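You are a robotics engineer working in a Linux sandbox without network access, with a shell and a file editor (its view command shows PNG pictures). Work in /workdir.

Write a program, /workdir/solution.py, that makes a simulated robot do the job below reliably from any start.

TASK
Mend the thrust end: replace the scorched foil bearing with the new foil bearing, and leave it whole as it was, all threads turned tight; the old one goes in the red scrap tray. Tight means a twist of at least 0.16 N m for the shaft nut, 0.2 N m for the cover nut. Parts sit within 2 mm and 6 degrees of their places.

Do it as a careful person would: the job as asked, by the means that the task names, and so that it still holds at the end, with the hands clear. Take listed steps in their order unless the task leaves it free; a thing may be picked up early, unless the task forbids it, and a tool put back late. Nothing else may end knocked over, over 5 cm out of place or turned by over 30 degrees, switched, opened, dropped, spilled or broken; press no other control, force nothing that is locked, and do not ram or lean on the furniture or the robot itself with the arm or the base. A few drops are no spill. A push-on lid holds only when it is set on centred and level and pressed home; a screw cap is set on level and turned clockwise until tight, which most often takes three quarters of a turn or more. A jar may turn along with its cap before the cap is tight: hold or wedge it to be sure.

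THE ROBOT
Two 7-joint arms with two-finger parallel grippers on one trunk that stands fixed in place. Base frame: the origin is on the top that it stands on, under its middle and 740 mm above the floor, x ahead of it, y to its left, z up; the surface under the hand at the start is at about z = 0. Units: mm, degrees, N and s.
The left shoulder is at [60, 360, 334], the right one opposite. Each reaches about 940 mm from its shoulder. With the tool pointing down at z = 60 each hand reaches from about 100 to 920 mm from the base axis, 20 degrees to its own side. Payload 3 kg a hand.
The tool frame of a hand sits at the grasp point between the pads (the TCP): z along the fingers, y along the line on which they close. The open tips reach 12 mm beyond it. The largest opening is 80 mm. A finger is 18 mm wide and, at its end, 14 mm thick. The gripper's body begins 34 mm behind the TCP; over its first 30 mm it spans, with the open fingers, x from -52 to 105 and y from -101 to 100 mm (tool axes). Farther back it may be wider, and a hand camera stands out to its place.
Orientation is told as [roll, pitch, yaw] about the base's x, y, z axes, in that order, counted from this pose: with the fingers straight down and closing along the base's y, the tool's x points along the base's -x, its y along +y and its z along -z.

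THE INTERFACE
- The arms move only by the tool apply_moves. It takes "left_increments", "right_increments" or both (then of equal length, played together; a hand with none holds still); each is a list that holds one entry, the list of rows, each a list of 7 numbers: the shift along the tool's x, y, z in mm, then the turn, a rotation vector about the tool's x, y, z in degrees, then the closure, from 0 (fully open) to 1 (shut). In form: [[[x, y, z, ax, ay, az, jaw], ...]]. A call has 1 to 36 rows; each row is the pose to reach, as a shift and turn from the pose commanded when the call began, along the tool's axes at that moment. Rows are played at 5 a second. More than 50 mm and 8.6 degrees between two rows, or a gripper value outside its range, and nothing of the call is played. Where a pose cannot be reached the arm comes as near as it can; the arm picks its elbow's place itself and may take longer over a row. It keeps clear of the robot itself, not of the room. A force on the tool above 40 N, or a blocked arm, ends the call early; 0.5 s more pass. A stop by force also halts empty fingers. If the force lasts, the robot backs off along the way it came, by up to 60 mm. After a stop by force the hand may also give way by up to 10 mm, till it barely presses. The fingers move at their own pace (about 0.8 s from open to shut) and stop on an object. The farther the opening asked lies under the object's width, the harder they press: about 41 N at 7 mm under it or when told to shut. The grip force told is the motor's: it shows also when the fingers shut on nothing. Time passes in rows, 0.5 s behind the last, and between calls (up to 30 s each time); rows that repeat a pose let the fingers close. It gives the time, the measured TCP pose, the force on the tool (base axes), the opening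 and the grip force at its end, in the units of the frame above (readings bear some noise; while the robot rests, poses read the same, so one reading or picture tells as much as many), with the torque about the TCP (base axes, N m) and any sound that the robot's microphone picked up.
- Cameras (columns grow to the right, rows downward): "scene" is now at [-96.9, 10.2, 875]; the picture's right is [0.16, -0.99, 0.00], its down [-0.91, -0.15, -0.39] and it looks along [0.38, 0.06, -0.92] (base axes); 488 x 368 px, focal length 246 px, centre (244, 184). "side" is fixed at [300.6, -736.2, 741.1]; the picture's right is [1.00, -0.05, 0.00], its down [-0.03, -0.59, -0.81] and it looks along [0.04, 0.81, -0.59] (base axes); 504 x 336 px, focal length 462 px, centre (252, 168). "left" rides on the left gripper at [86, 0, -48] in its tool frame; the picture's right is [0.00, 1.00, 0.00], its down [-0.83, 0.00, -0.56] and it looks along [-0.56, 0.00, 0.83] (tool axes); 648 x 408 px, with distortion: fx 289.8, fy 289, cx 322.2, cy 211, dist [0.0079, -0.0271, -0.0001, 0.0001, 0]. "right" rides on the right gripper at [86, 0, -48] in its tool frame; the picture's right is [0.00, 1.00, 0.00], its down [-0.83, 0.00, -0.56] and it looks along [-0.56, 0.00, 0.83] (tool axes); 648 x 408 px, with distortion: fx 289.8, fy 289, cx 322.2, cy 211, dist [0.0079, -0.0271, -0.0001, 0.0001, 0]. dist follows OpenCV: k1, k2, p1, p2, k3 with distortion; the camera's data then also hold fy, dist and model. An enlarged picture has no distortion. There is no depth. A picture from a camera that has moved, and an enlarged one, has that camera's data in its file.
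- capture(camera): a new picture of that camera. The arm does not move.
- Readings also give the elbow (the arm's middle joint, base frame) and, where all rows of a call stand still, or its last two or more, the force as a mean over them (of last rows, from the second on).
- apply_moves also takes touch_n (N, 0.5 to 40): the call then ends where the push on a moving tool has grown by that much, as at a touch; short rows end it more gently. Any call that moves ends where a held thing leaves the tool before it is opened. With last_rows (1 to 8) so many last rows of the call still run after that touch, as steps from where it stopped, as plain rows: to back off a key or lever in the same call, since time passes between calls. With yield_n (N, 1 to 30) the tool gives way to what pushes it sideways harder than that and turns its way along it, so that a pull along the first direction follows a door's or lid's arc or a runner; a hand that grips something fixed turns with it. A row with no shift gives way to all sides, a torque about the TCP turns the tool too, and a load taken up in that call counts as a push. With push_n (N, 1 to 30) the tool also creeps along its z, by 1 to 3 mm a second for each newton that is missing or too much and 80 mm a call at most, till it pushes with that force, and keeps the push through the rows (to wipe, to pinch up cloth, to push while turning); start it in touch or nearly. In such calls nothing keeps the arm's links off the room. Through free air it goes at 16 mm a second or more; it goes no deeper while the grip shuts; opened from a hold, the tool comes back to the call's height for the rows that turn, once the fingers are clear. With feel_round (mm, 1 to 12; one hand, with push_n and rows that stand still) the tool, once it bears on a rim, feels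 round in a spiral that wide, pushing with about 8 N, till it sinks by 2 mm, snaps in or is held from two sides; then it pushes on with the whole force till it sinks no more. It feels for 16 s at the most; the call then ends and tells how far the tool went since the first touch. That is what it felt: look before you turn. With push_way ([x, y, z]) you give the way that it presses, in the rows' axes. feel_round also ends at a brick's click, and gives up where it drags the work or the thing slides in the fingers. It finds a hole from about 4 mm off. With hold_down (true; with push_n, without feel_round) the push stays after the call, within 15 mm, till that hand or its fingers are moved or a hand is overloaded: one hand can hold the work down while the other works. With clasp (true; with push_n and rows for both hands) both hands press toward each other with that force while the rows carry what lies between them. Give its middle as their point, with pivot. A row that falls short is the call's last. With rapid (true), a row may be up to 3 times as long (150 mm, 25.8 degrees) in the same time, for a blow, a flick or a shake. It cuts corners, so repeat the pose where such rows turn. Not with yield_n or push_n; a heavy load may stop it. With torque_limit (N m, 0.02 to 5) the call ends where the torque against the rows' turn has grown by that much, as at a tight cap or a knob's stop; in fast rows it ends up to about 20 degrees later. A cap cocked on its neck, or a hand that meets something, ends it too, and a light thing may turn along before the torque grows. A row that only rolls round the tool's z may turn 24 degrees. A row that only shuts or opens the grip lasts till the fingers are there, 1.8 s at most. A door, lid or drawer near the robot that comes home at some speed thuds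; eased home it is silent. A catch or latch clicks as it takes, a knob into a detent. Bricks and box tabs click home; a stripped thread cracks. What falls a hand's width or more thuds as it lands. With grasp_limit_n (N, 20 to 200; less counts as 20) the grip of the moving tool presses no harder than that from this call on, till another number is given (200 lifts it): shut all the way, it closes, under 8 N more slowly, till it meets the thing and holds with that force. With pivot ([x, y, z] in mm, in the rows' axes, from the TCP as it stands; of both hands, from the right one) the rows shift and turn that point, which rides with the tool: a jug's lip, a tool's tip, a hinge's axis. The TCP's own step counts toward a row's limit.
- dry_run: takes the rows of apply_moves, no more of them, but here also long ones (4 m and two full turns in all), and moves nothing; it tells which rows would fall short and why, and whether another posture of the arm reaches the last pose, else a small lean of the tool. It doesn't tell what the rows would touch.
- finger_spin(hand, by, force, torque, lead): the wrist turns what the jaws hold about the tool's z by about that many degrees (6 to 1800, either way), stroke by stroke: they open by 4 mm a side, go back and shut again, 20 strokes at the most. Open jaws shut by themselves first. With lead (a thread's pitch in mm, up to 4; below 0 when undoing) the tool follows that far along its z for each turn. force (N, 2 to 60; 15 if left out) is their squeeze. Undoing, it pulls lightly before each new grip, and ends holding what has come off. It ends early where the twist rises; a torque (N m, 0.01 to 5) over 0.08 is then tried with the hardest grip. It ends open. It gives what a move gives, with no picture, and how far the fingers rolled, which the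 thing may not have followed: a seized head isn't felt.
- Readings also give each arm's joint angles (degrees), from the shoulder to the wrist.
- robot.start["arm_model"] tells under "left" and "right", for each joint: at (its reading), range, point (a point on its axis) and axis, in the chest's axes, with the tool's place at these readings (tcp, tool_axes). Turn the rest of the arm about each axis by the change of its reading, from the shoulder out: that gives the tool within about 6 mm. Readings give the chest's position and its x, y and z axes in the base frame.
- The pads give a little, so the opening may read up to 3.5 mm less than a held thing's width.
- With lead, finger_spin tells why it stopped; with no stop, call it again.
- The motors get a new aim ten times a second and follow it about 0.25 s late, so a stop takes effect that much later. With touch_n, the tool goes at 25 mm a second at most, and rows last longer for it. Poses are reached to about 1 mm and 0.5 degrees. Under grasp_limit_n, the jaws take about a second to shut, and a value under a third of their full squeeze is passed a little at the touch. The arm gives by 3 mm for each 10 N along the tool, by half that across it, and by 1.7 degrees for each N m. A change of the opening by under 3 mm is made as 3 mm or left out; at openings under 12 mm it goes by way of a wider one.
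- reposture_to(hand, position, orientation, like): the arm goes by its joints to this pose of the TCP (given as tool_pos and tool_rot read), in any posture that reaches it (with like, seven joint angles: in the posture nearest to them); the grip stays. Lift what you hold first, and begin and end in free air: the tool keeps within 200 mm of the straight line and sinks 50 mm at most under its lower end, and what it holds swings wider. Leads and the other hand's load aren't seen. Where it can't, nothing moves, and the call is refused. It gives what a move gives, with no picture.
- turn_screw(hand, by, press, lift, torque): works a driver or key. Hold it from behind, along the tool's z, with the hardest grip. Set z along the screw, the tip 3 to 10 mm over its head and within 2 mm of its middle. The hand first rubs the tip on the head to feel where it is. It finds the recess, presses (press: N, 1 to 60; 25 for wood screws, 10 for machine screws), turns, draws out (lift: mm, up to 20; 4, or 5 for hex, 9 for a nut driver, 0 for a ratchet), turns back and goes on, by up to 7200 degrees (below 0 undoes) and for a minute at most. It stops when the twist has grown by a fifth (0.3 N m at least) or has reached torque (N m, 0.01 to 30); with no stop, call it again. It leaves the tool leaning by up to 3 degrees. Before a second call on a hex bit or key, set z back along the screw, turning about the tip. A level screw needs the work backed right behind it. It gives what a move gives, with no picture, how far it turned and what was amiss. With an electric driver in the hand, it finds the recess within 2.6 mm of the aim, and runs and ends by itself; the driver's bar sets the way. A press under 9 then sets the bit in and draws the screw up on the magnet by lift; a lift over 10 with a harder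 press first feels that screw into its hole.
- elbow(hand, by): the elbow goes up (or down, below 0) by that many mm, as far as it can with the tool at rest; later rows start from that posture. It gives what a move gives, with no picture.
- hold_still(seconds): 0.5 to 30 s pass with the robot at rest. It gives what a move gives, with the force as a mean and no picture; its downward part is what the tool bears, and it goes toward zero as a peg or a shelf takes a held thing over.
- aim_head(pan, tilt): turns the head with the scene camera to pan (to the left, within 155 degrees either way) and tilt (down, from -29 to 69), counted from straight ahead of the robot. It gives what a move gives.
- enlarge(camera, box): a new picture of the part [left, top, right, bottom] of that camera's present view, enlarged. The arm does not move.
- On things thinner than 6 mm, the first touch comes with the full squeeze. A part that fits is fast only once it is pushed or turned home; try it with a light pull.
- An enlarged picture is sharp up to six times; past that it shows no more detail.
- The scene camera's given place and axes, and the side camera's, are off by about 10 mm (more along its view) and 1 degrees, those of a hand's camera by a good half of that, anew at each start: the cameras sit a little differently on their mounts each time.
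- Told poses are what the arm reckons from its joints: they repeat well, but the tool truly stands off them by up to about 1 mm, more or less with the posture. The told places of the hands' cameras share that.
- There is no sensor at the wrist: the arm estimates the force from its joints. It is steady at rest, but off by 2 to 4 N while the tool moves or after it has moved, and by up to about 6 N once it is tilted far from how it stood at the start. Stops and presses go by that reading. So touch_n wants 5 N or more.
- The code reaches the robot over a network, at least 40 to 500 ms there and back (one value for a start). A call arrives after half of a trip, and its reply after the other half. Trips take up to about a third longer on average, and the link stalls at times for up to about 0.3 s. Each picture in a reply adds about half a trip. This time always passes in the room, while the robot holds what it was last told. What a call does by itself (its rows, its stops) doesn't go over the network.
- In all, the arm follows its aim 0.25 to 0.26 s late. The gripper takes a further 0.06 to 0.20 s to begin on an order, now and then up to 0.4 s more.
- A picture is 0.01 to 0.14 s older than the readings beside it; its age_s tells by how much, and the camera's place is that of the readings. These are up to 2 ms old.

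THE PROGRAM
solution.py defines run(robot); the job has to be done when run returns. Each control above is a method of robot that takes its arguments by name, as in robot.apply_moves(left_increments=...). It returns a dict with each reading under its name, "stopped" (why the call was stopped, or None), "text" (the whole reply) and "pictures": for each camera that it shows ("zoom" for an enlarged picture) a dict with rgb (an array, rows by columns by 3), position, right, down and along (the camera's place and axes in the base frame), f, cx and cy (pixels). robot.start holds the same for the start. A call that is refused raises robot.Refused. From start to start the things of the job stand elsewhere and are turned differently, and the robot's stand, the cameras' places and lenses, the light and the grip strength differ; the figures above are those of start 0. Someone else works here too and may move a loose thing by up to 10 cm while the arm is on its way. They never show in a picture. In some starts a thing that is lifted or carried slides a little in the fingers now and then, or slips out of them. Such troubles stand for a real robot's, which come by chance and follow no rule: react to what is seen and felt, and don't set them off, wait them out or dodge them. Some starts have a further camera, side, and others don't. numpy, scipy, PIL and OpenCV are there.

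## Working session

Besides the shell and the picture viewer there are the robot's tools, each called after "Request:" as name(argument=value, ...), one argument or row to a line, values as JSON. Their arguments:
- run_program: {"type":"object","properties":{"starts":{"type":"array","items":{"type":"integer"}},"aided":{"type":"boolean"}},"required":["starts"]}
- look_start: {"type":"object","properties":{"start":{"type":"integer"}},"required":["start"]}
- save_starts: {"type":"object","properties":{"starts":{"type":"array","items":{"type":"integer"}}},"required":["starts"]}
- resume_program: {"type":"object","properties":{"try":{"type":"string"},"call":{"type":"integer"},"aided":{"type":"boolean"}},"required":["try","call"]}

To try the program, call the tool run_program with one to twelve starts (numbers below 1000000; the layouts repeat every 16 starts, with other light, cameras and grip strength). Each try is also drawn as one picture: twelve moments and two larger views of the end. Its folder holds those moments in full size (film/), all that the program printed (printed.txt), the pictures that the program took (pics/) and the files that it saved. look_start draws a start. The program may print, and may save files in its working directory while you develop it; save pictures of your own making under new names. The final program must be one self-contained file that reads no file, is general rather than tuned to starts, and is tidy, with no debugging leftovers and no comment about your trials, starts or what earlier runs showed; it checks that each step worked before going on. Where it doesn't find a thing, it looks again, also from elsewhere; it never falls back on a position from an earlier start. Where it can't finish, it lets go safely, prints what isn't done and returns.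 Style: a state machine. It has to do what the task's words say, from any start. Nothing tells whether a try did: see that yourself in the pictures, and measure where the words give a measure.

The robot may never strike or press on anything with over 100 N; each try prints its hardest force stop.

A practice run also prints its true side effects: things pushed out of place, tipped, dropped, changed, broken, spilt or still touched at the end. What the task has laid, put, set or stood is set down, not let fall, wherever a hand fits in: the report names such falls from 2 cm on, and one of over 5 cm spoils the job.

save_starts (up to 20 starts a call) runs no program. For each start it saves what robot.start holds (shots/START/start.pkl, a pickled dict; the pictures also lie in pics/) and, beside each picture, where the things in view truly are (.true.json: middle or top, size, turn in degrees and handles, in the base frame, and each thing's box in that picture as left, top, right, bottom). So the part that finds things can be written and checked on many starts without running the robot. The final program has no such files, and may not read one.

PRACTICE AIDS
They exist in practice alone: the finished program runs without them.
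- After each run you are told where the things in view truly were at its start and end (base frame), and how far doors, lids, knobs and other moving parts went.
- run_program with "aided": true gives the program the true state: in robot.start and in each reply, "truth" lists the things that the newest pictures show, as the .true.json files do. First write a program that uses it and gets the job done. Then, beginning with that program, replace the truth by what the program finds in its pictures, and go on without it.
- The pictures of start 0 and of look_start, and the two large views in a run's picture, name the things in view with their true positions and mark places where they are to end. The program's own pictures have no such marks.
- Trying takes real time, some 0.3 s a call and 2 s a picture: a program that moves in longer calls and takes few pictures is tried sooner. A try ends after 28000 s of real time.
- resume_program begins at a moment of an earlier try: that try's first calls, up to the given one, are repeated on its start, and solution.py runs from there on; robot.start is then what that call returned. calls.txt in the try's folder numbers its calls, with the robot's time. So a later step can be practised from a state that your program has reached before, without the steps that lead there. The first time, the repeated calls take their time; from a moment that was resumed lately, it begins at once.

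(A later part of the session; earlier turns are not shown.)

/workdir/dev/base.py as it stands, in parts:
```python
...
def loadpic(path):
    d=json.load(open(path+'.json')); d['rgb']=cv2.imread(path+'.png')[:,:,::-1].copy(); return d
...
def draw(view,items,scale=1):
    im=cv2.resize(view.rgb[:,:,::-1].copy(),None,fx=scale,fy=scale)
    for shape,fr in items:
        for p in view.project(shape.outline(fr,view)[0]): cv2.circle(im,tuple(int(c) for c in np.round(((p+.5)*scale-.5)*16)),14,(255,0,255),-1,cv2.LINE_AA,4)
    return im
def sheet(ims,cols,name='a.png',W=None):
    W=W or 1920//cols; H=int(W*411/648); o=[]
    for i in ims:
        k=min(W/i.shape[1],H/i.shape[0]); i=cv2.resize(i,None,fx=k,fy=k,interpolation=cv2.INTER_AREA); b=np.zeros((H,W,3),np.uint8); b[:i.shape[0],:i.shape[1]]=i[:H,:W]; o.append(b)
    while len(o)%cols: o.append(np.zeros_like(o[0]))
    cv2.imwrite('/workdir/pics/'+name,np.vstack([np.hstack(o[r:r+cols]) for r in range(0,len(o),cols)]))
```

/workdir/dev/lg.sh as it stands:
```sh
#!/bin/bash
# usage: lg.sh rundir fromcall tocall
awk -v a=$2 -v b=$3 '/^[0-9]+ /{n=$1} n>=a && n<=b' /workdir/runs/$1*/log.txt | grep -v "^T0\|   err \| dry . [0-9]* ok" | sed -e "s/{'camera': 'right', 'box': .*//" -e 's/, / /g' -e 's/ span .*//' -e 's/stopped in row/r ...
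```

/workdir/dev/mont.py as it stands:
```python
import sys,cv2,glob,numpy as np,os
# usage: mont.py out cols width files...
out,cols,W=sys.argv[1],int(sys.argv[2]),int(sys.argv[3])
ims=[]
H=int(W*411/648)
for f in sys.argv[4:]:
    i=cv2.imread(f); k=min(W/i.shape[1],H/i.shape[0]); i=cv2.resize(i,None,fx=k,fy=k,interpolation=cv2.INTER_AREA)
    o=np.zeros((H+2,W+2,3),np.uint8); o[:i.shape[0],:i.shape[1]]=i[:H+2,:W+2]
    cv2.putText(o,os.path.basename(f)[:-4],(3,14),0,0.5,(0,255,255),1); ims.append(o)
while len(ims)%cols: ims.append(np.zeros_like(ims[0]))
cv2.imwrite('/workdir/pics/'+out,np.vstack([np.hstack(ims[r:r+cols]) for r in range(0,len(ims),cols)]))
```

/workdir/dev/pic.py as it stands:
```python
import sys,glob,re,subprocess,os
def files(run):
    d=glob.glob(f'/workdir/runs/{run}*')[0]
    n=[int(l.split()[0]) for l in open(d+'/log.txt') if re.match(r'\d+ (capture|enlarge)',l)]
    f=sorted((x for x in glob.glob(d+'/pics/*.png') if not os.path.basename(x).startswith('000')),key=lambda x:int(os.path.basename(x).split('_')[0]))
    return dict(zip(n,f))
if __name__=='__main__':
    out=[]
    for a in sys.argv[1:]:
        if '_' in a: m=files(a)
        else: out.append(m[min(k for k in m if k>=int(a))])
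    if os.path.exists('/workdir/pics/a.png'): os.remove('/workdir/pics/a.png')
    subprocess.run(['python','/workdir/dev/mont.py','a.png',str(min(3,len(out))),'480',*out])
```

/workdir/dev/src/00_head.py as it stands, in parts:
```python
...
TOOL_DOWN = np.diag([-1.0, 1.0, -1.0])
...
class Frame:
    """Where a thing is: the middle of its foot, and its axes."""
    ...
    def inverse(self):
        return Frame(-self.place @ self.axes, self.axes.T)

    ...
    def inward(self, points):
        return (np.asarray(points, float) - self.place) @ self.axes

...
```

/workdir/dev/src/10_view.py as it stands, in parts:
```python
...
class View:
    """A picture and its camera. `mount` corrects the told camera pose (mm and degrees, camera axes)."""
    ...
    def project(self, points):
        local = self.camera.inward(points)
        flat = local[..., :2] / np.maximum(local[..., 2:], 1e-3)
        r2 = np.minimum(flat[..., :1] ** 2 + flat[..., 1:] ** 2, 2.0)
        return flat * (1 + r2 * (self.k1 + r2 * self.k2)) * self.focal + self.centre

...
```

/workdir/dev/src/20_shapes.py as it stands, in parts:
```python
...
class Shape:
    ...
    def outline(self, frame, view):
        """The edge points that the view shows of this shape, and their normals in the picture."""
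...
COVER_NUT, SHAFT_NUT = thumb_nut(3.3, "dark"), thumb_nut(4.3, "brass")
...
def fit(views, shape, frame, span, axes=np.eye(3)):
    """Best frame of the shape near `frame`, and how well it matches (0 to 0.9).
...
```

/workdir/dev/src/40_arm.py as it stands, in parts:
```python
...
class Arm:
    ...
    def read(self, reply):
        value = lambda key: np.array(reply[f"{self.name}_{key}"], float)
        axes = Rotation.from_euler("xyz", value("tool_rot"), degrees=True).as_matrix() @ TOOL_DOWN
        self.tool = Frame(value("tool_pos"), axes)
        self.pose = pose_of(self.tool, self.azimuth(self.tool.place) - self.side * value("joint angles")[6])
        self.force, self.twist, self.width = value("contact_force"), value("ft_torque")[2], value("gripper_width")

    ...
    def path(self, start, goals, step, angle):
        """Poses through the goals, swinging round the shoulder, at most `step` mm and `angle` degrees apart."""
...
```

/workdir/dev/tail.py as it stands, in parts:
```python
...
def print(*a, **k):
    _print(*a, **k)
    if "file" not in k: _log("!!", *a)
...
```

```bash
cd /workdir; python dev/pic.py 020_start8 356 363 366 367; grep -h -A4 "^== SEAT.*cover nut" runs/020_start*/log.txt | grep -c . ; for r in runs/019* runs/020*; do echo $r; awk '/^== /{st=$2" "$3" "$4" "$5} /fit .*span \[(np.int64\()?4/{print "   ",st, $0}' $r/log.txt | sed -e 's/  */ /g' -e 's/span.*//' | cut -c1-150; done | head -120
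```

```text
29
runs/019_start0
 MAP t 54.9 real fit TRAY [213.51 210.85 0. ] yaw 13.2 tilt 0.0 score 0.33 moved [ 6.01 -4.15 0. ] 
 STOW right cover nut fit COVER_NUT [309.22 109.35 90.26] yaw -112.8 tilt 0.4 score 0.52 moved [-0.37 -0.57 -0.56] 
 STOW left cover nut fit COVER_NUT [389.6 50.46 86.03] yaw -4.0 tilt 0.3 score 0.58 moved [0.16 0.23 3.87] 
 STOW cover t 248.0 fit COVER [ 339.53 -280.03 90.5 ] yaw 91.1 tilt 0.1 score 0.43 moved [ 0.03 0.27 -0.09] 
 STOW runner t 360.4 fit RUNNER [ 480.45 -319.81 90.54] yaw 30.4 tilt 0.4 score 0.54 moved [ 0.29 -0.06 -0.28] 
 SCRAP scorched bearing t fit OLD_BEARING [211.81 208.91 91.2 ] yaw 70.0 tilt 0.5 score 0.46 moved [-0.66 0.04 2.92] 
 FETCH new bearing t fit NEW_BEARING [ 300.72 -140.67 0. ] yaw 0.0 tilt 0.0 score 0.54 moved [-0.45 0.02 0. ] 
 SEAT new bearing t fit NEW_BEARING [259.87 -29.3 132.96] yaw 49.8 tilt 0.3 score 0.45 moved [-0.52 0.15 0.44] 
 SEAT new bearing t fit NEW_BEARING [254.01 -36.43 137.13] yaw 49.8 tilt 8.2 score 0.12 moved [ 8.94 0.38 -4.57] 
 FETCH runner t 501.3 fit RUNNER [ 481.64 -319.59 0. ] yaw 30.4 tilt 0.0 score 0.59 moved [ 0.07 -0.02 0. ] 
 SEAT runner t 517.0 fit RUNNER [259.27 -28.54 128.27] yaw 129.8 tilt 0.2 score 0.60 moved [-0.56 0.14 4.93] 
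runs/020_start1
 MAP t 63.2 real fit TRAY [307.38 335.99 0. ] yaw -0.7 tilt 0.0 score 0.38 moved [2.38 8.49 0. ] 
 STOW right cover nut fit COVER_NUT [ 361.05 -119.86 89.91] yaw 143.9 tilt 0.1 score 0.56 moved [ 1.1 -0.87 0.1 ] 
 STOW left cover nut fit COVER_NUT [311.46 170.15 90.61] yaw -100.6 tilt 0.1 score 0.53 moved [ 0.04 1.02 -0.31] 
 STOW cover t 267.8 fit COVER [ 330.95 -249.49 89.41] yaw 96.8 tilt 0.3 score 0.47 moved [-0.27 -1.1 0.45] 
 STOW runner t 388.8 fit RUNNER [219.73 170.17 90.16] yaw 158.0 tilt 0.3 score 0.58 moved [-0.27 0.14 -0.25] 
 SCRAP scorched bearing t fit TRAY [302.2 337.2 0. ] yaw 3.5 tilt 0.0 score 0.22 moved [-0.3 -2.8 0. ] 
 SCRAP scorched bearing t fit OLD_BEARING [303.22 336.06 103.35] yaw 145.8 tilt 0.5 score 0.52 moved [-0.84 -0.37 0.4 ] 
 FETCH new bearing t fit NEW_BEARING [154.84 92.24 0. ] yaw 0.0 tilt 0.0 score 0.53 moved [-0.23 0.24 0. ] 
 SEAT new bearing t fit NEW_BEARING [310.18 20.27 132.58] yaw 130.5 tilt 0.5 score 0.50 moved [-0.21 -0.53 0.02] 
 SEAT new bearing t fit NEW_BEARING [309.67 19.52 133.27] yaw 130.1 tilt 0.2 score 0.50 moved [ 0.04 0.18 -0.26] 
 SEAT new bearing t fit NEW_BEARING [310.01 20.14 133.18] yaw 130.2 tilt 0.7 score 0.50 moved [-0.45 -0.19 0.32] 
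 SEAT new bearing t fit NEW_BEARING [309.48 20.02 133.1 ] yaw 130.0 tilt 0.6 score 0.49 moved [-0.66 -0.11 0.04] 
 SEAT new bearing t fit NEW_BEARING [309.66 19.66 132.7 ] yaw 130.0 tilt 0.2 score 0.49 moved [-0.32 -0.25 0.17] 
 GIVE_UP new bearing t fit NEW_BEARING [169.71 -90.43 85.81] yaw -167.1 tilt 0.3 score 0.43 moved [0.1 0.67 4.05] 
runs/020_start2
 MAP t 62.7 real fit TRAY [256.41 285.19 0. ] yaw -0.9 tilt 0.0 score 0.35 moved [3.91 5.19 0. ] 
 STOW right cover nut fit COVER_NUT [310.16 109.26 89.71] yaw -113.1 tilt 0.2 score 0.48 moved [ 0.07 0.26 -1.21] 
 STOW left cover nut fit COVER_NUT [ 291.03 -180.41 89.13] yaw 133.3 tilt 0.2 score 0.54 moved [ 1.08 -0.34 0.67] 
 STOW cover t 264.9 fit COVER [ 350.51 -379.47 90.68] yaw 90.9 tilt 0.4 score 0.38 moved [-0.53 -0.53 -0.18] 
 STOW shaft nut t fit SHAFT_NUT [230.81 120.13 87.19] yaw -104.6 tilt 0.1 score 0.58 moved [0.45 0.18 1.51] 
 STOW runner t 387.0 fit RUNNER [ 379.74 -151.19 90.51] yaw 8.3 tilt 0.1 score 0.47 moved [-0.18 -0.92 -0.46] 
 SCRAP scorched bearing t fit TRAY [245.53 285.68 0. ] yaw 0.5 tilt 0.0 score 0.27 moved [-6.97 -4.32 0. ] 
 SCRAP scorched bearing t fit OLD_BEARING [252.27 286.09 102.76] yaw 148.3 tilt 0.5 score 0.48 moved [-0.36 0.58 0.09] 
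 FETCH new bearing t fit NEW_BEARING [112.72 44.72 0. ] yaw 0.0 tilt 0.0 score 0.04 moved [-4.77 -2.36 0. ] 
 FETCH new bearing t fit NEW_BEARING [132.25 -27.22 0. ] yaw 0.0 tilt 0.0 score 0.49 moved [ 0.49 -0.17 0. ] 
 SEAT new bearing t fit NEW_BEARING [260.6 -30.48 132.48] yaw 130.1 tilt 0.5 score 0.46 moved [-0.92 -0.44 0.32] 
 SEAT new bearing t fit NEW_BEARING [259.89 -29.53 130.94] yaw 130.3 tilt 1.4 score 0.47 moved [-0.92 -0.08 1.94] 
 SEAT new bearing t fit NEW_BEARING [258.69 -30.82 133.26] yaw 130.2 tilt 1.1 score 0.46 moved [-0.47 0.43 -0.47] 
 SEAT new bearing t fit NEW_BEARING [259.36 -30.29 133.2 ] yaw 129.8 tilt 1.4 score 0.47 moved [-0.87 0.24 -0.1 ] 
 SEAT new bearing t fit NEW_BEARING [259.79 -30.33 132.69] yaw 130.2 tilt 0.5 score 0.46 moved [-0.64 -0.22 0.26] 
 GIVE_UP new bearing t fit NEW_BEARING [139.58 140.08 89.11] yaw 125.8 tilt 2.1 score 0.42 moved [-0.79 0.12 0.55] 
runs/020_start3
 MAP t 74.7 real fit TRAY [259.73 288.23 0. ] yaw -1.2 tilt 0.0 score 0.37 moved [2.23 3.23 0. ] 
 STOW right cover nut fit COVER_NUT [341.02 99.68 89.45] yaw -136.5 tilt 0.3 score 0.52 moved [ 0.26 0.2 -0.75] 
 STOW left cover nut fit COVER_NUT [ 370.27 -250.12 89.27] yaw -145.5 tilt 0.1 score 0.57 moved [ 0.2 -0.13 0.23] 
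 STOW cover t 331.0 fit COVER [ 99.95 149.92 88.93] yaw 90.2 tilt 0.1 score 0.42 moved [-0.28 -0.15 0.46] 
 STOW shaft nut t fit SHAFT_NUT [ 289.99 -179.85 89.47] yaw 113.2 tilt 0.4 score 0.60 moved [ 0.07 0.03 -0.08] 
 STOW runner t 473.3 fit RUNNER [ 350.06 -339.06 89.46] yaw 128.9 tilt 0.3 score 0.59 moved [-0.38 -0.29 0.86] 
 SCRAP scorched bearing t fit TRAY [253.67 288.85 0. ] yaw 3.5 tilt 0.0 score 0.22 moved [ 1.17 -1.15 0. ] 
 SCRAP scorched bearing t fit OLD_BEARING [254.36 290.49 102.57] yaw 148.2 tilt 0.2 score 0.54 moved [-0.49 -0.52 0.21] 
 FETCH new bearing t fit NEW_BEARING [248.94 129.32 0. ] yaw 0.0 tilt 0.0 score 0.56 moved [ 0.16 -0.35 0. ] 
 SEAT new bearing t fit NEW_BEARING [260.42 -28.75 132.68] yaw 130.2 tilt 0.2 score 0.56 moved [-1.1 0.01 0.62] 
 SEAT new bearing t fit NEW_BEARING [260.66 -29.32 132.38] yaw 129.9 tilt 0.5 score 0.56 moved [-0.19 0.09 0.23] 
 SEAT new bearing t fit NEW_BEARING [259.62 -29.39 132.91] yaw 130.0 tilt 1.0 score 0.55 moved [-1.05 0.18 0.06] 
 SEAT new bearing t fit NEW_BEARING [260.07 -28.43 132.08] yaw 130.1 tilt 1.3 score 0.54 moved [-0.8 -0.13 0.77] 
 SEAT new bearing t fit NEW_BEARING [259.73 -28.78 132.49] yaw 129.7 tilt 1.1 score 0.53 moved [-1.43 0.18 0.27] 
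 GIVE_UP new bearing t fit NEW_BEARING [ 459.15 -279.27 89.8 ] yaw 126.4 tilt 1.3 score 0.50 moved [-0.82 -0.08 0.76] 
runs/020_start4
 MAP t 59.8 real fit TRAY [320.35 204.37 0. ] yaw -33.3 tilt 0.0 score 0.37 moved [ 0.35 -0.63 0. ] 
 STOW right cover nut fit COVER_NUT [ 258.25 -120.12 89.81] yaw 105.3 tilt 0.3 score 0.44 moved [-0.13 0.94 0.09] 
 STOW left cover nut fit COVER_NUT [ 338.88 -130.27 89.91] yaw 134.2 tilt 0.2 score 0.46 moved [-0.76 1.15 -0.31] 
 STOW cover t 270.1 fit COVER [ 339.77 -260.99 89.87] yaw 94.5 tilt 0.6 score 0.42 moved [0.55 0.26 0.31] 
 STOW shaft nut t fit SHAFT_NUT [188.89 130.84 90.7 ] yaw -179.9 tilt 0.1 score 0.48 moved [-0.41 -0.84 -1.21] 
 STOW runner t 387.7 fit RUNNER [ 99.93 150.19 90.42] yaw -129.5 tilt 0.3 score 0.51 moved [ 0.38 -0.29 -0.4 ] 
 SCRAP scorched bearing t fit TRAY [348.71 181.91 0. ] yaw -34.6 tilt 0.0 score 0.21 moved [ 23.71 -20.59 0. ] 
 SCRAP scorched bearing t fit OLD_BEARING [323.08 201.63 103.46] yaw 120.1 tilt 0.3 score 0.44 moved [-0.04 0.44 0.11] 
 FETCH new bearing t fit NEW_BEARING [156.45 55.92 0. ] yaw 0.0 tilt 0.0 score 0.07 moved [6.73 5.25 0. ] 
 FETCH new bearing t fit NEW_BEARING [102.98 -32.41 0. ] yaw 0.0 tilt 0.0 score 0.50 moved [ 0.32 -0.71 0. ] 
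 SEAT new bearing t fit NEW_BEARING [308.33 20.58 132.66] yaw 129.9 tilt 0.5 score 0.47 moved [-0.83 0.44 0.13] 
 SEAT new bearing t fit NEW_BEARING [309.35 20.57 132.82] yaw 130.0 tilt 0.5 score 0.47 moved [-0.25 -0.41 0.12] 
 SEAT new bearing t fit NEW_BEARING [309.07 20.11 132.9 ] yaw 130.0 tilt 0.7 score 0.46 moved [-0.65 0.26 0.05] 
 SEAT new bearing t fit NEW_BEARING [309.88 20.82 132.39] yaw 130.0 tilt 0.4 score 0.46 moved [-0.55 -0.08 0.42] 
 SEAT new bearing t fit NEW_BEARING [309.7 19.64 132.75] yaw 130.0 tilt 0.4 score 0.46 moved [-0.18 0.02 0.24] 
 GIVE_UP new bearing t fit NEW_BEARING [ 429.93 -369.61 90.13] yaw 133.4 tilt 0.4 score 0.43 moved [ 0.91 -0.08 -0.03] 
runs/020_start5
 MAP t 61.3 real fit TRAY [303.46 334.88 0. ] yaw -1.3 tilt 0.0 score 0.34 moved [3.46 4.88 0. ] 
 STOW right cover nut fit COVER_NUT [ 258.8 -119.75 90.12] yaw 105.4 tilt 0.4 score 0.43 moved [ 0.07 0.31 -0.12] 
 STOW left cover nut fit COVER_NUT [319.4 168.37 89.41] yaw -130.9 tilt 1.1 score 0.50 moved [-1.04 0.65 -0.5 ] 
 STOW cover t 271.5 fit COVER [ 467.57 -450.57 91.49] yaw 92.4 tilt 0.0 score 0.43 moved [ 0.1 0.93 -0.71] 
 STOW shaft nut t fit SHAFT_NUT [169.62 99.45 90.18] yaw 11.4 tilt 0.3 score 0.45 moved [ 0.8 -0. -1.07] 
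 STOW runner t 396.6 fit RUNNER [ 350.29 -140.78 90.46] yaw -27.7 tilt 0.7 score 0.50 moved [-0.55 -0.39 -0.1 ] 
 SCRAP scorched bearing t fit TRAY [292.72 334.98 -0. ] yaw 0.3 tilt 0.0 score 0.22 moved [-4.78 -5.02 -0. ] 
 SCRAP scorched bearing t fit OLD_BEARING [298.71 341.49 103.49] yaw 46.4 tilt 0.4 score 0.43 moved [-0.28 0.75 -0.56] 
 FETCH new bearing t fit NEW_BEARING [232.2 167.64 0. ] yaw 0.0 tilt 0.0 score 0.57 moved [-0.2 0.01 0. ] 
 SEAT new bearing t fit NEW_BEARING [308.14 20.61 132.77] yaw 50.2 tilt 0.6 score 0.46 moved [-0.25 0.94 0.33] 
 SEAT new bearing t fit NEW_BEARING [309.72 20.44 132.79] yaw 50.1 tilt 1.8 score 0.47 moved [-1.08 0.07 0.54] 
 SEAT new bearing t fit NEW_BEARING [309.64 19.99 132.52] yaw 50.2 tilt 0.5 score 0.44 moved [-0.53 -0.19 0.48] 
 FETCH runner t 532.1 fit RUNNER [ 350.09 -140.1 0. ] yaw -28.0 tilt 0.0 score 0.55 moved [0.06 0.05 0. ] 
 SEAT runner t 547.0 fit RUNNER [308.9 19.94 133.21] yaw 50.3 tilt 0.2 score 0.50 moved [-0.13 0.57 0.09] 
 FETCH shaft nut t fit SHAFT_NUT [170.36 99.98 0. ] yaw 11.5 tilt 0.0 score 0.49 moved [0.04 0.38 0. ] 
 SEAT shaft nut t fit SHAFT_NUT [308.01 19.85 132.57] yaw 131.5 tilt 0.5 score 0.49 moved [-0.96 0.98 0.34] 
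 FETCH cover t 666.9 fit COVER [ 470.32 -450.73 0. ] yaw 92.3 tilt 0.0 score 0.51 moved [-0.25 -0.29 0. ] 
 SEAT cover t 683.8 fit COVER [309.31 19.59 132.86] yaw 89.9 tilt 0.3 score 0.41 moved [0.09 0.11 0.34] 
 FETCH right cover nut fit COVER_NUT [ 259.23 -120.21 0. ] yaw 104.9 tilt 0.0 score 0.43 moved [-0.12 0.16 0. ] 
 SEAT right cover nut fit COVER_NUT [308.58 -32.41 162.44] yaw 127.7 tilt 0.5 score 0.44 moved [-0.87 0.71 0.17] 
 FETCH left cover nut fit COVER_NUT [319.23 169.72 0. ] yaw -130.9 tilt 0.0 score 0.53 moved [0.16 0.22 0. ] 
 SEAT left cover nut fit COVER_NUT [309.79 72.74 163.2 ] yaw -104.8 tilt 0.4 score 0.59 moved [-0.24 0.62 -0.2 ] 
runs/020_start6
 MAP t 65.0 real fit TRAY [255.13 288.29 0. ] yaw 0.2 tilt 0.0 score 0.36 moved [5.13 5.79 0. ] 
 STOW right cover nut fit COVER_NUT [259.8 120.6 89.34] yaw -107.7 tilt 0.3 score 0.55 moved [ 0.45 -0.4 -0.24] 
 STOW left cover nut fit COVER_NUT [179.63 100.24 90.01] yaw -89.5 tilt 0.5 score 0.63 moved [ 0.74 0.09 -0.01] 
 STOW cover t 291.5 fit COVER [ 420.08 -489.48 89.96] yaw 85.5 tilt 0.2 score 0.44 moved [-0.58 0.05 -0.29] 
 STOW shaft nut t fit SHAFT_NUT [341.29 100.11 90.26] yaw -146.4 tilt 0.3 score 0.53 moved [ 0.5 0.23 -1.06] 
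 STOW runner t 416.3 fit RUNNER [ 300.34 -189.77 89.6 ] yaw -29.9 tilt 0.4 score 0.55 moved [-0.27 0.3 0.28] 
 SCRAP scorched bearing t fit TRAY [251.41 289.03 0. ] yaw 3.6 tilt 0.0 score 0.20 moved [-1.09 -3.47 0. ] 
 SCRAP scorched bearing t fit OLD_BEARING [248.43 288.9 103.3 ] yaw 148.6 tilt 0.7 score 0.55 moved [-0.5 0.07 -0.27] 
 FETCH new bearing t fit NEW_BEARING [120.51 20.97 0. ] yaw 0.0 tilt 0.0 score 0.53 moved [ 0.34 -0.39 0. ] 
 SEAT new bearing t fit NEW_BEARING [258.84 -28.83 132.79] yaw 130.6 tilt 0.6 score 0.54 moved [-0.48 0.65 0.2 ] 
 FETCH runner t 506.7 fit RUNNER [ 299.33 -189.19 0. ] yaw -29.9 tilt 0.0 score 0.52 moved [-0.52 0.11 0. ] 
 SEAT runner t 525.4 fit RUNNER [260.31 -27.74 132.71] yaw 50.1 tilt 0.5 score 0.57 moved [-1.03 0.63 0.09] 
 FETCH shaft nut t fit SHAFT_NUT [339.9 99.85 0. ] yaw -146.4 tilt 0.0 score 0.55 moved [0.1 0.01 0. ] 
 SEAT shaft nut t fit SHAFT_NUT [259.61 -29.75 131.64] yaw -136.0 tilt 2.5 score 0.51 moved [-0.6 -0.05 1.96] 
 FETCH cover t 660.0 fit COVER [ 420.59 -489.08 0. ] yaw 13.1 tilt 0.0 score 0.31 moved [0.18 0.06 0. ] 
 SEAT cover t 674.6 fit COVER [258.84 -29.06 131.93] yaw 90.3 tilt 0.9 score 0.28 moved [-0.11 0.54 0.37] 
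 FETCH right cover nut fit COVER_NUT [259.34 119.7 0. ] yaw -107.7 tilt 0.0 score 0.48 moved [ 0.28 -0.01 0. ] 
 SEAT right cover nut fit COVER_NUT [259.07 -81.87 162.56] yaw -140.9 tilt 0.3 score 0.58 moved [-0.08 -0.51 0.14] 
 FETCH left cover nut fit COVER_NUT [180.12 100.52 0. ] yaw -89.5 tilt 0.0 score 0.58 moved [0.27 0.49 0. ] 
```

View /workdir/pics/a.png

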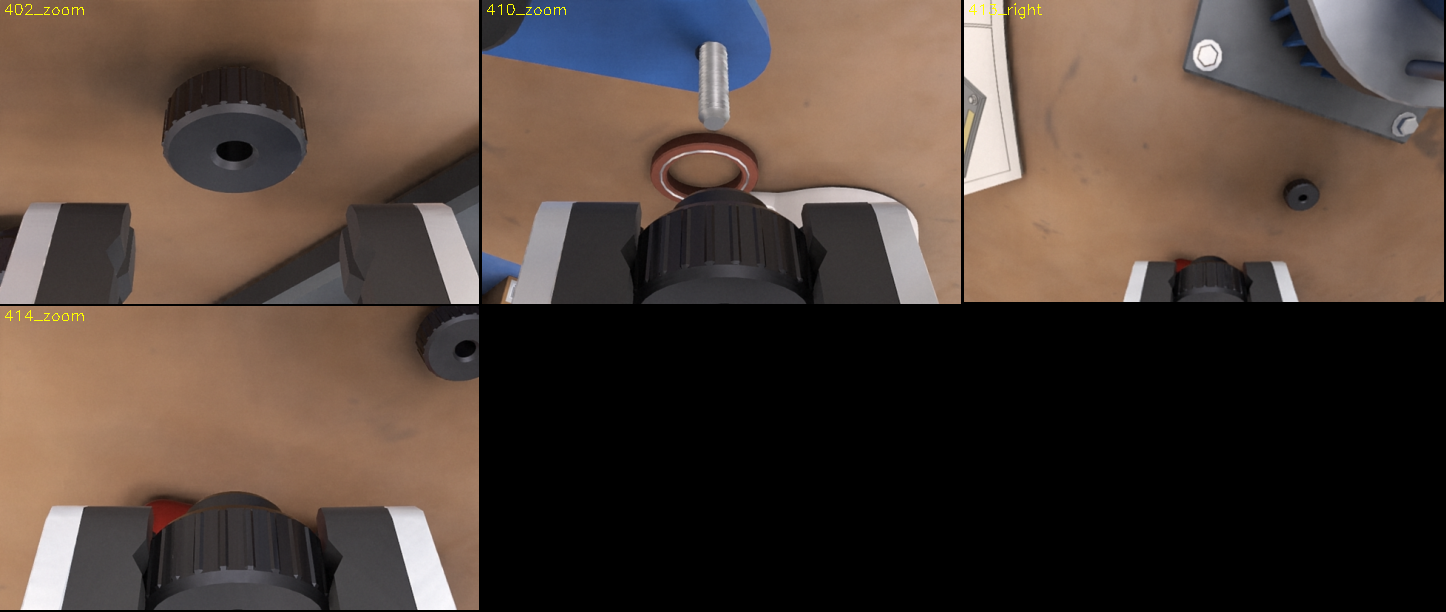

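```bash
cd /workdir; grep -n "left the tool" runs/019*/log.txt runs/020*/log.txt | cut -c1-60; for x in "019_start0" "020_start1" "020_start2"; do for n in $(grep "left the tool" runs/$x/log.txt | cut -d' ' -f1); do echo "--- $x $n"; dev/lg.sh $x $((n-3)) $((n+9)) 190; done; done
```

```text
runs/019_start0/log.txt:348:168 t=340.9 r n=35  p [380.8, -1
runs/019_start0/log.txt:349:!! stow (shaft nut): the right a
runs/019_start0/log.txt:405:200 t=388.8 r n=12  p [259.4, -2
runs/019_start0/log.txt:406:!! lift_off (scorched bearing): 
runs/020_start1/log.txt:354:170 t=367.1 r n=26  p [250.2, -1
runs/020_start1/log.txt:355:!! stow (shaft nut): the right a
runs/020_start2/log.txt:510:252 t=527.3 r n=8  p [261.0, -31
runs/020_start2/log.txt:511:!! recover (new bearing): the ri
--- 019_start0 168
165 t=333.2 r n=4 p [260.2 -29.8 129.9] [0.1 0.1 -106.4] F [1.2 0.0 -0.5] Tz -0.01 w 24.8 g 40.8 
166 t=334.4 r n=3 p [260.1 -29.5 140.0] [0.1 0.1 -106.4] F [0.1 0.8 -0.5] Tz -0.12 w 24.8 g 40.8 
== STOW shaft nut t 334.4 real 411
168 t=340.9 r n=35 p [380.8 -101.3 129.8] [0.0 0.2 30.4] F [-0.2 1.3 0.6] Tz 0.03 w 0.0 g 30.6 ['heard: thud' 'row 30 the held thing left the tool
!! stow (shaft nut): the right arm stopped short: row 30 the held thing left the tool
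== RECOVER shaft nut t 340.9 real 421
169 t=342.0 r n=0 {'seconds': 0.5} p [380.7 -101.1 129.7] [0.0 0.1 30.5] F [-0.1 0.8 0.5] Tz 0.0 w 0.0 g 30.6 
170 t=343.3 r n=2 p [380.6 -101.1 129.7] [0.0 0.1 30.5] F [0.0 0.7 0.6] Tz 0.0 w 34.0 g 0.1 
171 t=344.3 r n=2 p [380.4 -101.2 130.8] [0.0 0.1 30.5] F [0.5 0.7 0.7] Tz -0.1 w 34.0 g 0.1 
== SEARCH shaft nut t 344.3 real 424
172 t=345.3 r n=2 p [380.4 -101.2 130.8] [0.0 0.1 30.5] F [0.6 0.6 0.8] Tz -0.1 w 34.0 g 0.1 
174 t=348.4 r n=12 p [370.8 -190.4 280.5] [0.1 0.0 83.9] F [2.2 -0.4 -1.0] Tz -0.03 w 34.0 g 0.1 
175 capture {'camera': 'right'}
 truth shaft nut [364.0 -32.0 8.0] [0.0 15.0] yaw 150.0 tilt 0
176 enlarge 
 truth shaft nut [364.0 -32.0 8.0] [0.0 15.0] yaw 150.0 tilt 0
 fit SHAFT_NUT [364.22 -31.58 0. ] yaw 0.0 tilt 0.0 score 0.53 moved [-0.78 5.92 0. ]
 fit SHAFT_NUT [364.22 -31.58 0. ] yaw 0.0 tilt 0.0 score 0.53 moved [ 0.01 -0. 0. ]
== LIFT_OFF runner t 348.4 real 429
--- 019_start0 !!bash: !!: arithmetic syntax error: operand expected (error token is "!")
```

```bash
cd /workdir; dev/lg.sh 019_start0 194 222 180;  echo; dev/lg.sh 020_start1 165 180 180; echo; dev/lg.sh 020_start2 244 262 180
```

```text
194 t=374.0 r n=2 p [481.4 -319.4 70.5] [0.0 -0.2 30.4] F [0.3 0.3 -0.8] Tz -0.01 w 62.6 g 0.0 
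195 t=377.8 r n=16 p [259.8 -29.8 138.5] [0.1 0.1 49.9] F [0.9 -0.5 1.1] Tz 0.05 w 62.6 g 0.0 
196 enlarge 
 truth scorched foil bearing [260.0 -30.0 69.0] [54.0 84.0] yaw -90.0 tilt 0
 fit OLD_BEARING [259.76 -29.63 53.77] yaw -90.1 tilt 0.0 score 0.46 moved [0. 0.1 0.23]
197 t=383.0 r n=22 {'touch_n': 8} p [260.0 -30.0 84.5] [0.1 0.1 49.9] F [1.5 -0.4 1.1] Tz 0.01 w 62.6 g 0.0 
198 t=384.4 r n=2 p [260.0 -30.1 84.5] [0.1 0.1 49.9] F [0.9 -1.5 2.3] Tz 0.0 w 49.6 g 40.7 
199 t=387.1 r n=11 p [260.1 -29.9 104.4] [0.1 0.1 49.9] F [0.0 0.5 -1.5] Tz -0.15 w 49.6 g 41.0 
200 t=388.8 r n=12 p [259.4 -29.2 132.1] [0.1 -0.1 50.0] F [0.5 0.2 -0.1] Tz -0.12 w 19.7 g 0.1 ['row 6 the held thing left the tool
!! lift_off (scorched bearing): the right arm stopped short: row 6 the held thing left the tool
== RECOVER scorched bearing t 388.8 real 480
201 t=389.9 r n=0 {'seconds': 0.5} p [259.4 -29.3 131.9] [0.1 0.0 50.0] F [0.7 0.1 0.1] Tz -0.12 w 0.0 g 31.9 
202 t=391.4 r n=2 p [259.3 -29.3 131.8] [0.1 0.0 50.0] F [0.6 0.1 -0.1] Tz -0.12 w 61.5 g 0.1 
203 t=392.4 r n=2 p [259.4 -29.4 132.7] [0.1 0.0 50.0] F [1.0 0.2 -0.1] Tz -0.11 w 61.5 g 0.1 
== SEARCH scorched bearing t 392.4 real 497
204 t=393.4 r n=2 p [259.4 -29.4 132.7] [0.1 0.0 50.0] F [1.2 0.3 -0.2] Tz -0.11 w 61.5 g 0.0 
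205 t=396.4 r n=12 p [259.5 -30.2 230.0] [0.0 0.2 103.6] F [1.3 0.9 2.1] Tz -0.21 w 61.5 g 0.0 
206 enlarge 
 truth scorched foil bearing [253.0 -29.0 69.0] [54.0 84.0] yaw -87.0 tilt 0
 fit OLD_BEARING [260.35 -29.69 51.15] yaw -90.1 tilt 0.0 score 0.25 moved [-0. -0.5 34.25]
== LIFT_OFF scorched bearing t 396.4 real 517
208 t=397.7 r n=2 p [259.5 -30.3 229.9] [0.0 0.2 103.6] F [1.5 0.8 2.1] Tz -0.21 w 61.5 g 0.1 
209 t=400.1 r n=9 p [260.1 -29.7 138.5] [0.0 -0.3 129.8] F [-1.0 0.3 -0.2] Tz -0.09 w 61.5 g 0.0 
210 enlarge 
 truth scorched foil bearing [253.0 -29.0 69.0] [54.0 84.0] yaw -87.0 tilt 0
 fit OLD_BEARING [260.47 -29.18 53.71] yaw -90.1 tilt 0.0 score 0.18 moved [-0. -0.82 -2.56]
!! lift_off (scorched bearing): it is not seen on its post
== RECOVER scorched bearing t 400.1 real 535
211 t=401.3 r n=0 {'seconds': 0.5} p [260.1 -29.7 138.5] [0.0 -0.3 129.8] F [-0.9 0.4 -0.3] Tz -0.09 w 61.5 g 0.0 
212 t=402.5 r n=2 p [260.1 -29.7 138.5] [0.0 -0.3 129.7] F [-1.0 0.2 -0.5] Tz -0.09 w 67.7 g 0.0 
213 t=403.5 r n=2 p [259.9 -29.7 139.5] [0.0 -0.3 129.8] F [-0.3 -0.1 -0.1] Tz -0.08 w 67.7 g 0.0 
== SEARCH scorched bearing t 403.5 real 550
214 t=404.6 r n=2 p [259.9 -29.7 139.4] [0.0 -0.3 129.8] F [-0.1 -0.2 -0.2] Tz -0.09 w 61.5 g 0.0 
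215 t=407.0 r n=9 p [259.3 -29.4 229.8] [-0.1 0.3 104.1] F [2.3 -0.1 0.6] Tz -0.14 w 61.5 g 0.1 
216 enlarge 
 truth scorched foil bearing [253.0 -29.0 69.0] [54.0 84.0] yaw -87.0 tilt 0
 fit OLD_BEARING [260.3 -29.76 52.03] yaw -90.1 tilt 0.0 score 0.26 moved [ 0. -0.38 33.37]
== LIFT_OFF scorched bearing t 407.0 real 569
218 t=408.4 r n=2 p [259.3 -29.4 229.7] [-0.1 0.3 104.1] F [2.3 -0.1 0.2] Tz -0.15 w 61.5 g 0.1 
219 t=410.8 r n=9 p [259.9 -29.2 139.1] [-0.1 -0.3 129.9] F [0.2 0.4 -0.2] Tz 0.05 w 61.5 g 0.1 
220 enlarge 
 truth scorched foil bearing [253.0 -29.0 69.0] [54.0 84.0] yaw -87.0 tilt 0
 fit OLD_BEARING [260.41 -29.22 53.4 ] yaw -90.1 tilt 0.0 score 0.18 moved [ 0. -0.75 -1.37]
!! lift_off (scorched bearing): it is not seen on its post
== RECOVER scorched bearing t 410.8 real 587
221 t=412.0 r n=0 {'seconds': 0.5} p [260.0 -29.2 139.1] [-0.1 -0.3 129.8] F [0.4 0.3 -0.1] Tz 0.05 w 61.5 g 0.0 
222 t=413.2 r n=2 p [260.0 -29.2 139.1] [-0.1 -0.3 129.8] F [0.4 0.3 -0.2] Tz 0.05 w 67.7 g 0.1 

165 enlarge 
 truth shaft nut [310.0 20.0 119.0] [112.0 127.0] yaw -149.0 tilt 0
 fit SHAFT_NUT [309.79 19.33 111.45] yaw -89.9 tilt 0.0 score 0.56 moved [-0. -0. -0.13]
166 t=358.7 r n=15 p [310.2 19.8 125.5] [-0.1 0.1 -108.3] F [-0.1 0.4 -0.4] Tz -0.12 w 25.0 g 45.9 
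167 t=360.2 r n=4 p [310.0 19.9 130.1] [-0.1 0.1 -108.3] F [-1.0 0.6 -2.1] Tz -0.13 w 25.0 g 45.9 
168 t=361.5 r n=3 p [310.0 19.5 139.7] [-0.1 0.1 -108.4] F [0.1 0.0 -2.3] Tz -0.09 w 25.0 g 45.5 
== STOW shaft nut t 361.5 real 405
170 t=367.1 r n=26 p [250.2 -120.6 104.2] [-0.2 0.1 86.6] F [-0.6 1.0 0.1] Tz -0.2 w 0.0 g 35.0 ['heard: thud' 'row 24 the held thing left the tool
!! stow (shaft nut): the right arm stopped short: row 24 the held thing left the tool
== RECOVER shaft nut t 367.1 real 413
171 t=368.3 r n=0 {'seconds': 0.5} p [250.2 -120.6 104.2] [-0.2 0.1 86.6] F [-0.3 0.9 -0.2] Tz -0.16 w 0.0 g 35.4 
172 t=369.8 r n=2 p [250.2 -120.6 104.1] [-0.2 0.1 86.6] F [-0.4 0.7 0.0] Tz -0.17 w 34.0 g 0.1 
173 t=371.0 r n=2 p [250.1 -120.4 105.3] [-0.2 0.1 86.6] F [0.2 0.1 -1.3] Tz -0.2 w 34.0 g 0.1 
== SEARCH shaft nut t 371.0 real 416
174 t=372.1 r n=2 p [250.1 -120.4 105.2] [-0.2 0.1 86.6] F [0.1 0.3 -1.2] Tz -0.2 w 34.0 g 0.1 
176 t=375.1 r n=10 p [260.4 -210.3 279.9] [0.0 0.0 96.5] F [-0.1 1.5 -0.9] Tz -0.13 w 34.0 g 0.1 
177 capture {'camera': 'right'}
 truth shaft nut [293.0 -108.0 8.0] [0.0 15.0] yaw -178.0 tilt 180
178 enlarge 
 truth shaft nut [293.0 -108.0 8.0] [0.0 15.0] yaw -178.0 tilt 180
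 fit SHAFT_NUT [ 292.38 -113.27 0. ] yaw 0.0 tilt 0.0 score 0.41 moved [-0.12 1.73 0. ]
 fit SHAFT_NUT [ 292.38 -113.27 0. ] yaw 0.0 tilt 0.0 score 0.41 moved [ 0. -0. 0.]
== LIFT_OFF runner t 375.1 real 420
180 t=377.5 r n=2 p [260.4 -210.3 279.9] [0.0 0.0 96.6] F [-0.1 1.4 -0.9] Tz -0.13 w 39.9 g 0.0 

245 t=498.6 r n=3 p [260.9 -31.0 163.5] [-0.1 0.0 130.3] F [-0.9 -1.0 -1.8] Tz -0.21 w 48.6 g 40.2 
246 enlarge 
 truth new foil bearing [260.0 -29.0 147.0] [131.0 162.0] yaw -38.0 tilt 1
 fit NEW_BEARING [259.89 -29.53 130.94] yaw 130.3 tilt 1.4 score 0.47 moved [-0.92 -0.08 1.94]
 fit NEW_BEARING [260.59 -30.34 131.27] yaw 130.3 tilt 0.1 score 0.42 moved [ 0.15 -0.09 1.62]
247 t=500.4 r n=3 p [260.2 -31.3 154.8] [-0.1 0.0 130.3] F [-1.3 -0.2 -0.3] Tz -0.04 w 48.6 g 40.0 
248 t=508.4 r n=36 {'touch_n': 8} p [260.3 -31.1 104.2] [-0.1 0.0 130.3] F [-0.2 -1.6 -0.1] Tz -0.03 w 48.6 g 39.8 
249 t=509.9 r n=17 {'touch_n': 8} p [260.2 -31.3 101.6] [-0.2 -0.1 130.2] F [1.3 1.9 -4.4] Tz -0.11 w 48.6 g 40.1 ["row 4 TOUCH
250 t=524.8 r n=2 {'push_n': 12 'feel_round': 3} p [261.3 -32.1 94.5] [0.6 -0.6 131.4] F [-0.6 1.7 -4.0] Tz -0.08 w 48.6 g 40.0 ['the right tool went since the first touch: [0.6 -0
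!! seat (new bearing): the right arm stopped short: row 2 it sank and bears again or is held from two sides
== RECOVER new bearing t 524.8 real 604
251 t=526.0 r n=0 {'seconds': 0.5} p [261.3 -32.1 94.5] [0.6 -0.6 131.4] F [-0.8 2.0 -4.7] Tz -0.15 w 48.6 g 40.3 
252 t=527.3 r n=8 p [261.0 -31.5 125.3] [0.4 -0.5 131.4] F [-1.0 0.3 -1.0] Tz -0.19 w 7.3 g 42.0 ['row 4 the held thing left the tool
!! recover (new bearing): the right arm stopped short: row 4 the held thing left the tool
== RECOVER new bearing t 527.3 real 607
253 t=528.5 r n=0 {'seconds': 0.5} p [261.0 -31.5 125.3] [0.4 -0.5 131.4] F [-1.0 -1.5 -0.2] Tz -0.12 w 7.3 g 42.0 
254 t=530.2 r n=2 p [261.0 -31.5 125.2] [0.4 -0.5 131.4] F [-0.8 -0.9 -1.1] Tz -0.19 w 62.6 g 0.0 
255 t=531.4 r n=2 p [260.9 -31.5 130.1] [0.4 -0.5 131.4] F [-2.0 -0.9 -1.4] Tz -0.16 w 62.6 g 0.1 
== SEARCH new bearing t 531.4 real 609
256 t=532.5 r n=2 p [260.9 -31.5 130.1] [0.4 -0.5 131.4] F [-2.0 -0.9 -1.3] Tz -0.15 w 62.6 g 0.1 
257 t=536.6 r n=17 p [260.2 -30.6 204.9] [0.1 -0.1 33.9] F [-1.5 -0.9 -1.1] Tz -0.29 w 62.6 g 0.0 
258 enlarge 
 truth new foil bearing [260.0 -30.0 78.0] [62.0 93.0] yaw -37.0 tilt 1
259 t=542.2 r n=23 p [260.0 -30.8 205.1] [0.3 -0.1 173.5] F [-1.0 -1.4 1.1] Tz -0.21 w 62.6 g 0.0 
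260 enlarge 
 truth new foil bearing [260.0 -30.0 78.0] [62.0 93.0] yaw -37.0 tilt 1
 fit NEW_BEARING [259.54 -31.51 62.19] yaw -89.9 tilt 0.0 score 0.39 moved [ -0.48 -0.81 -23.21]
== LIFT_OFF new bearing t 542.2 real 618
262 t=544.2 r n=2 p [260.0 -30.8 205.1] [0.3 -0.1 173.4] F [-0.9 -1.4 1.2] Tz -0.19 w 62.6 g 0.1 
```

```bash
cd /workdir; ls runs/020_start1 runs/020_start1/film; cat runs/020_start1/printed.txt | head; ls shots; python - <<'E'
import pickle
d=pickle.load(open('shots/'+sorted(__import__('os').listdir('shots'))[0]+'/start.pkl','rb'))
print(d.keys()); print(d['text'][:1500]); print(d['arm_model']['right'])
E
```

```text
runs/020_start1:
calls.txt
film
film.png
log.txt
pics
printed.txt
room.pkl
solution.py

runs/020_start1/film:
00_0s.png
01_30s.png
02_58s.png
03_84s.png
04_118s.png
05_151s.png
06_193s.png
07_246s.png
08_309s.png
09_389s.png
10_490s.png
11_590s.png
stow (shaft nut): the right arm stopped short: stopped in row 24 (right hand): the held thing left the tool; the commanded pose is now the measured one
seat (new bearing): the right arm stopped short: stopped in row 2 (right hand): it sank and bears again, or is held from two sides; the commanded pose is now the measured one
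seat (new bearing): the right arm stopped short: stopped in row 2 (right hand): it sank and bears again, or is held from two sides; the commanded pose is now the measured one
seat (new bearing): the right arm stopped short: stopped in row 2 (right hand): it sank and bears again, or is held from two sides; the commanded pose is now the measured one
seat (new bearing): the right arm stopped short: stopped in row 2 (right hand): it sank and bears again, or is held from two sides; the commanded pose is now the measured one
seat (new bearing): the right arm stopped short: stopped in row 2 (right hand): it sank and bears again, or is held from two sides; the commanded pose is now the measured one
Not done: the new bearing is lying loose; the runner is lying loose; the shaft nut is lying loose; the cover is lying loose; the right cover nut is lying loose; the left cover nut is lying loose.
t 589.5 real 688 calls 278
0
1
10
11
12
13
14
15
16
17
18
19
2
20
21
22
23
24
25
26
27
28
29
3
30
31
4
5
6
7
8
9
dict_keys(['stopped', 'text', 'time_s', 'left_tool_pos', 'left_tool_rot', 'left_contact_force', 'left_ft_torque', 'left_gripper_width', 'left_grip_force', 'left_joint angles', 'left_elbow', 'right_tool_pos', 'right_tool_rot', 'right_contact_force', 'right_ft_torque', 'right_gripper_width', 'right_grip_force', 'right_joint angles', 'right_elbow', 'chest position', 'chest axes', 'head pan, tilt', 'pictures', 'arm_model'])
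time_s: 0.0
left_tool_pos: [542.7, 190.2, 383.3]
left_tool_rot: [0.0, 0.0, 0.0]
left_contact_force: [0.0, 0.0, 0.0]
left_ft_torque: [0.0, 0.0, 0.0]
left_gripper_width: 79.9
left_grip_force: 0.1
left_joint angles: [13.5, -8.2, 5.6, 120.3, 0.9, 67.9, 18.7]
left_elbow: [93.1, 344.0, 659.0]
right_tool_pos: [555.8, -298.3, 419.2]
right_tool_rot: [0.0, 0.0, 0.1]
right_contact_force: [-0.1, -0.1, 0.0]
right_ft_torque: [0.0, 0.0, 0.0]
right_gripper_width: 79.9
right_grip_force: 0.2
right_joint angles: [4.3, -11.1, 2.5, 118.1, 0.5, 73.0, 6.6]
right_elbow: [80.0, -354.9, 659.9]
chest position: [-0.0, 0.0, 334.1]
chest axes: [[1.0, 0.0004, 0.0], [-0.0004, 1.0, 0.0], [0.0, 0.0, 1.0]]
head pan, tilt: [9.2, 67.1]
{'at': [4.32, -11.1, 2.52, 118.13, 0.52, 72.97, 6.61], 'range': [[-164.0, 164.0], [-99.0, 99.0], [-164.0, 164.0], [6.0, 174.0], [-164.0, 164.0], [-33.0, 179.0], [-209.0, 119.0]], 'point': [[60.0, -360.0, 0.0], [60.0, -360.0, 0.0], [-0.7, -364.6, 310.1], [79.7, -354.9, 326.0], [468.3, -308.8, 292.3], [468.3, -308.8, 292.3], [555.7, -298.7, 185.3]], 'axis': [[0.0, 0.0, 1.0], [-0.0753, 0.9972, 0.0], [-0.192, -0.0145, 0.9813], [-0.1183, 0.9929, -0.0085], [0.9496, 0.1107, -0.2931], [-0.1157, 0.9933, 0.0001], [-0.0003, 0.0001, -1.0]], 'slides': [False, False, False, False, False, False, False], 'tcp': [555.7, -298.6, 85.3], 'tool_axes': [[-1.0, -0.0005, 0.0003], [-0.0005, 1.0, 0.0001], [-0.0003, 0.0001, -1.0]]}
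```

```bash
cd /workdir; cat > dev/t10.py <<'E'
exec(open('/workdir/dev/base.py').read())
sys.path.insert(0,'/workdir/dev'); from pic import files
m=files('020_start8'); mount=pickle.load(open('/workdir/runs/020_start8/room.pkl','rb'))['mount']; print(mount)
ims=[]
for c in (363,367):
    p=loadpic(m[c][:-4]); 
    full=loadpic(m[366][:-4]) if c==367 else None
    st=pickle.load(open('/workdir/shots/8/start.pkl','rb'))
    pic0=st['pictures']['right']; t0=Frame(st['right_tool_pos'],Rotation.from_euler('xyz',st['right_tool_rot'],degrees=True).as_matrix()@TOOL_DOWN)
    rel=View(pic0).camera.inverse()@t0
    tool=View(p).camera@rel
    v=View(p,mount,tool,25)
    g=tool@Frame((0,0,14.8),TOOL_DOWN)
    for span in ([0,0,0,0,0,0.01],[1,.5,1,0,0,0],[0,0.5,6,0,0,0],[2,.5,6,0,0,0],[4,.5,6,0,10,0]):
        f,s=fit([v],COVER_NUT,g,span,tool.axes); print(c,span,tool.inward(f.place),round(Frame((0,0,0),g.axes.T@f.axes).tilt,1),round(s,3),len(COVER_NUT.outline(f,v)[0]))
    ims+=[draw(v,[(COVER_NUT,g)]),draw(v,[(COVER_NUT,f)])]
sheet(ims,2,W=640)
for k in range(32):
    st=pickle.load(open(f'/workdir/shots/{k}/start.pkl','rb')); p=st['pictures']['right']
    t0=Frame(st['right_tool_pos'],Rotation.from_euler('xyz',st['right_tool_rot'],degrees=True).as_matrix()@TOOL_DOWN)
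    print(k,p['rgb'].shape[:2],round(p['f']),round(p['rgb'].shape[0]-View(p).project(t0.place)[1]),end=' | ')
E
python dev/t10.py; python - <<'E'
import json,glob,collections
S=collections.defaultdict(set)
for f in glob.glob('/workdir/shots/*/pics/*.true.json')+glob.glob('/workdir/shots/*/*.true.json'):
    d=json.load(open(f)); d=d if isinstance(d,list) else d.get('things',d)
    for t in d: S[t['name']].add(tuple(t['size']))
print(); print(dict(S))
E
```

```text
[-2.61 -7.28 15.11 -0.01 -0.06 -0.56]
363 [0, 0, 0, 0, 0, 0.01] [ 0.   0.  14.8] 0.0 0.083 105
363 [1, 0.5, 1, 0, 0, 0] [-0.9  -0.23 14.46] 0.0 0.358 96
363 [0, 0.5, 6, 0, 0, 0] [-0.   -0.29 14.01] 0.0 0.332 93
363 [2, 0.5, 6, 0, 0, 0] [-0.9  -0.23 14.46] 0.0 0.358 96
363 [4, 0.5, 6, 0, 10, 0] [ 0.63 -0.49 12.31] 4.7 0.427 94
367 [0, 0, 0, 0, 0, 0.01] [-0.   0.  14.8] 0.0 0.087 107
367 [1, 0.5, 1, 0, 0, 0] [-1.01 -0.18 14.55] 0.0 0.317 96
367 [0, 0.5, 6, 0, 0, 0] [-0.   -0.24 14.04] 0.0 0.316 95
367 [2, 0.5, 6, 0, 0, 0] [-1.01 -0.18 14.55] 0.0 0.317 96
367 [4, 0.5, 6, 0, 10, 0] [ 1.43 -0.31 11.7 ] 5.5 0.419 84
0 (408, 648) 290 52 | 1 (408, 648) 290 53 | 2 (408, 648) 290 53 | 3 (408, 648) 290 53 | 4 (408, 648) 290 51 | 5 (408, 648) 290 50 | 6 (408, 648) 290 52 | 7 (408, 648) 290 48 | 8 (408, 648) 290 54 | 9 (408, 648) 290 52 | 10 (408, 648) 290 53 | 11 (408, 648) 290 52 | 12 (408, 648) 290 52 | 13 (408, 648) 290 54 | 14 (408, 648) 290 52 | 15 (408, 648) 290 52 | 16 (408, 648) 290 52 | 17 (408, 648) 290 52 | 18 (408, 648) 290 52 | 19 (408, 648) 290 53 | 20 (408, 648) 290 53 | 21 (408, 648) 290 51 | 22 (408, 648) 290 52 | 23 (408, 648) 290 52 | 24 (408, 648) 290 53 | 25 (408, 648) 290 53 | 26 (408, 648) 290 53 | 27 (408, 648) 290 51 | 28 (408, 648) 290 53 | 29 (408, 648) 290 52 | 30 (408, 648) 290 52 | 31 (408, 648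) 290 53 | 
{'new foil bearing': {(50.0, 50.0, 30.0)}, 'thrust cover': {(132.0, 70.0, 80.0)}, 'cover nut': {(26.0, 26.0, 15.0)}, 'thrust scrap': {(124.0, 114.0)}, 'leaflet': {(420.0, 193.0, 265.0)}, 'red scrap tray': {(130.0, 120.0, 35.0)}}
```

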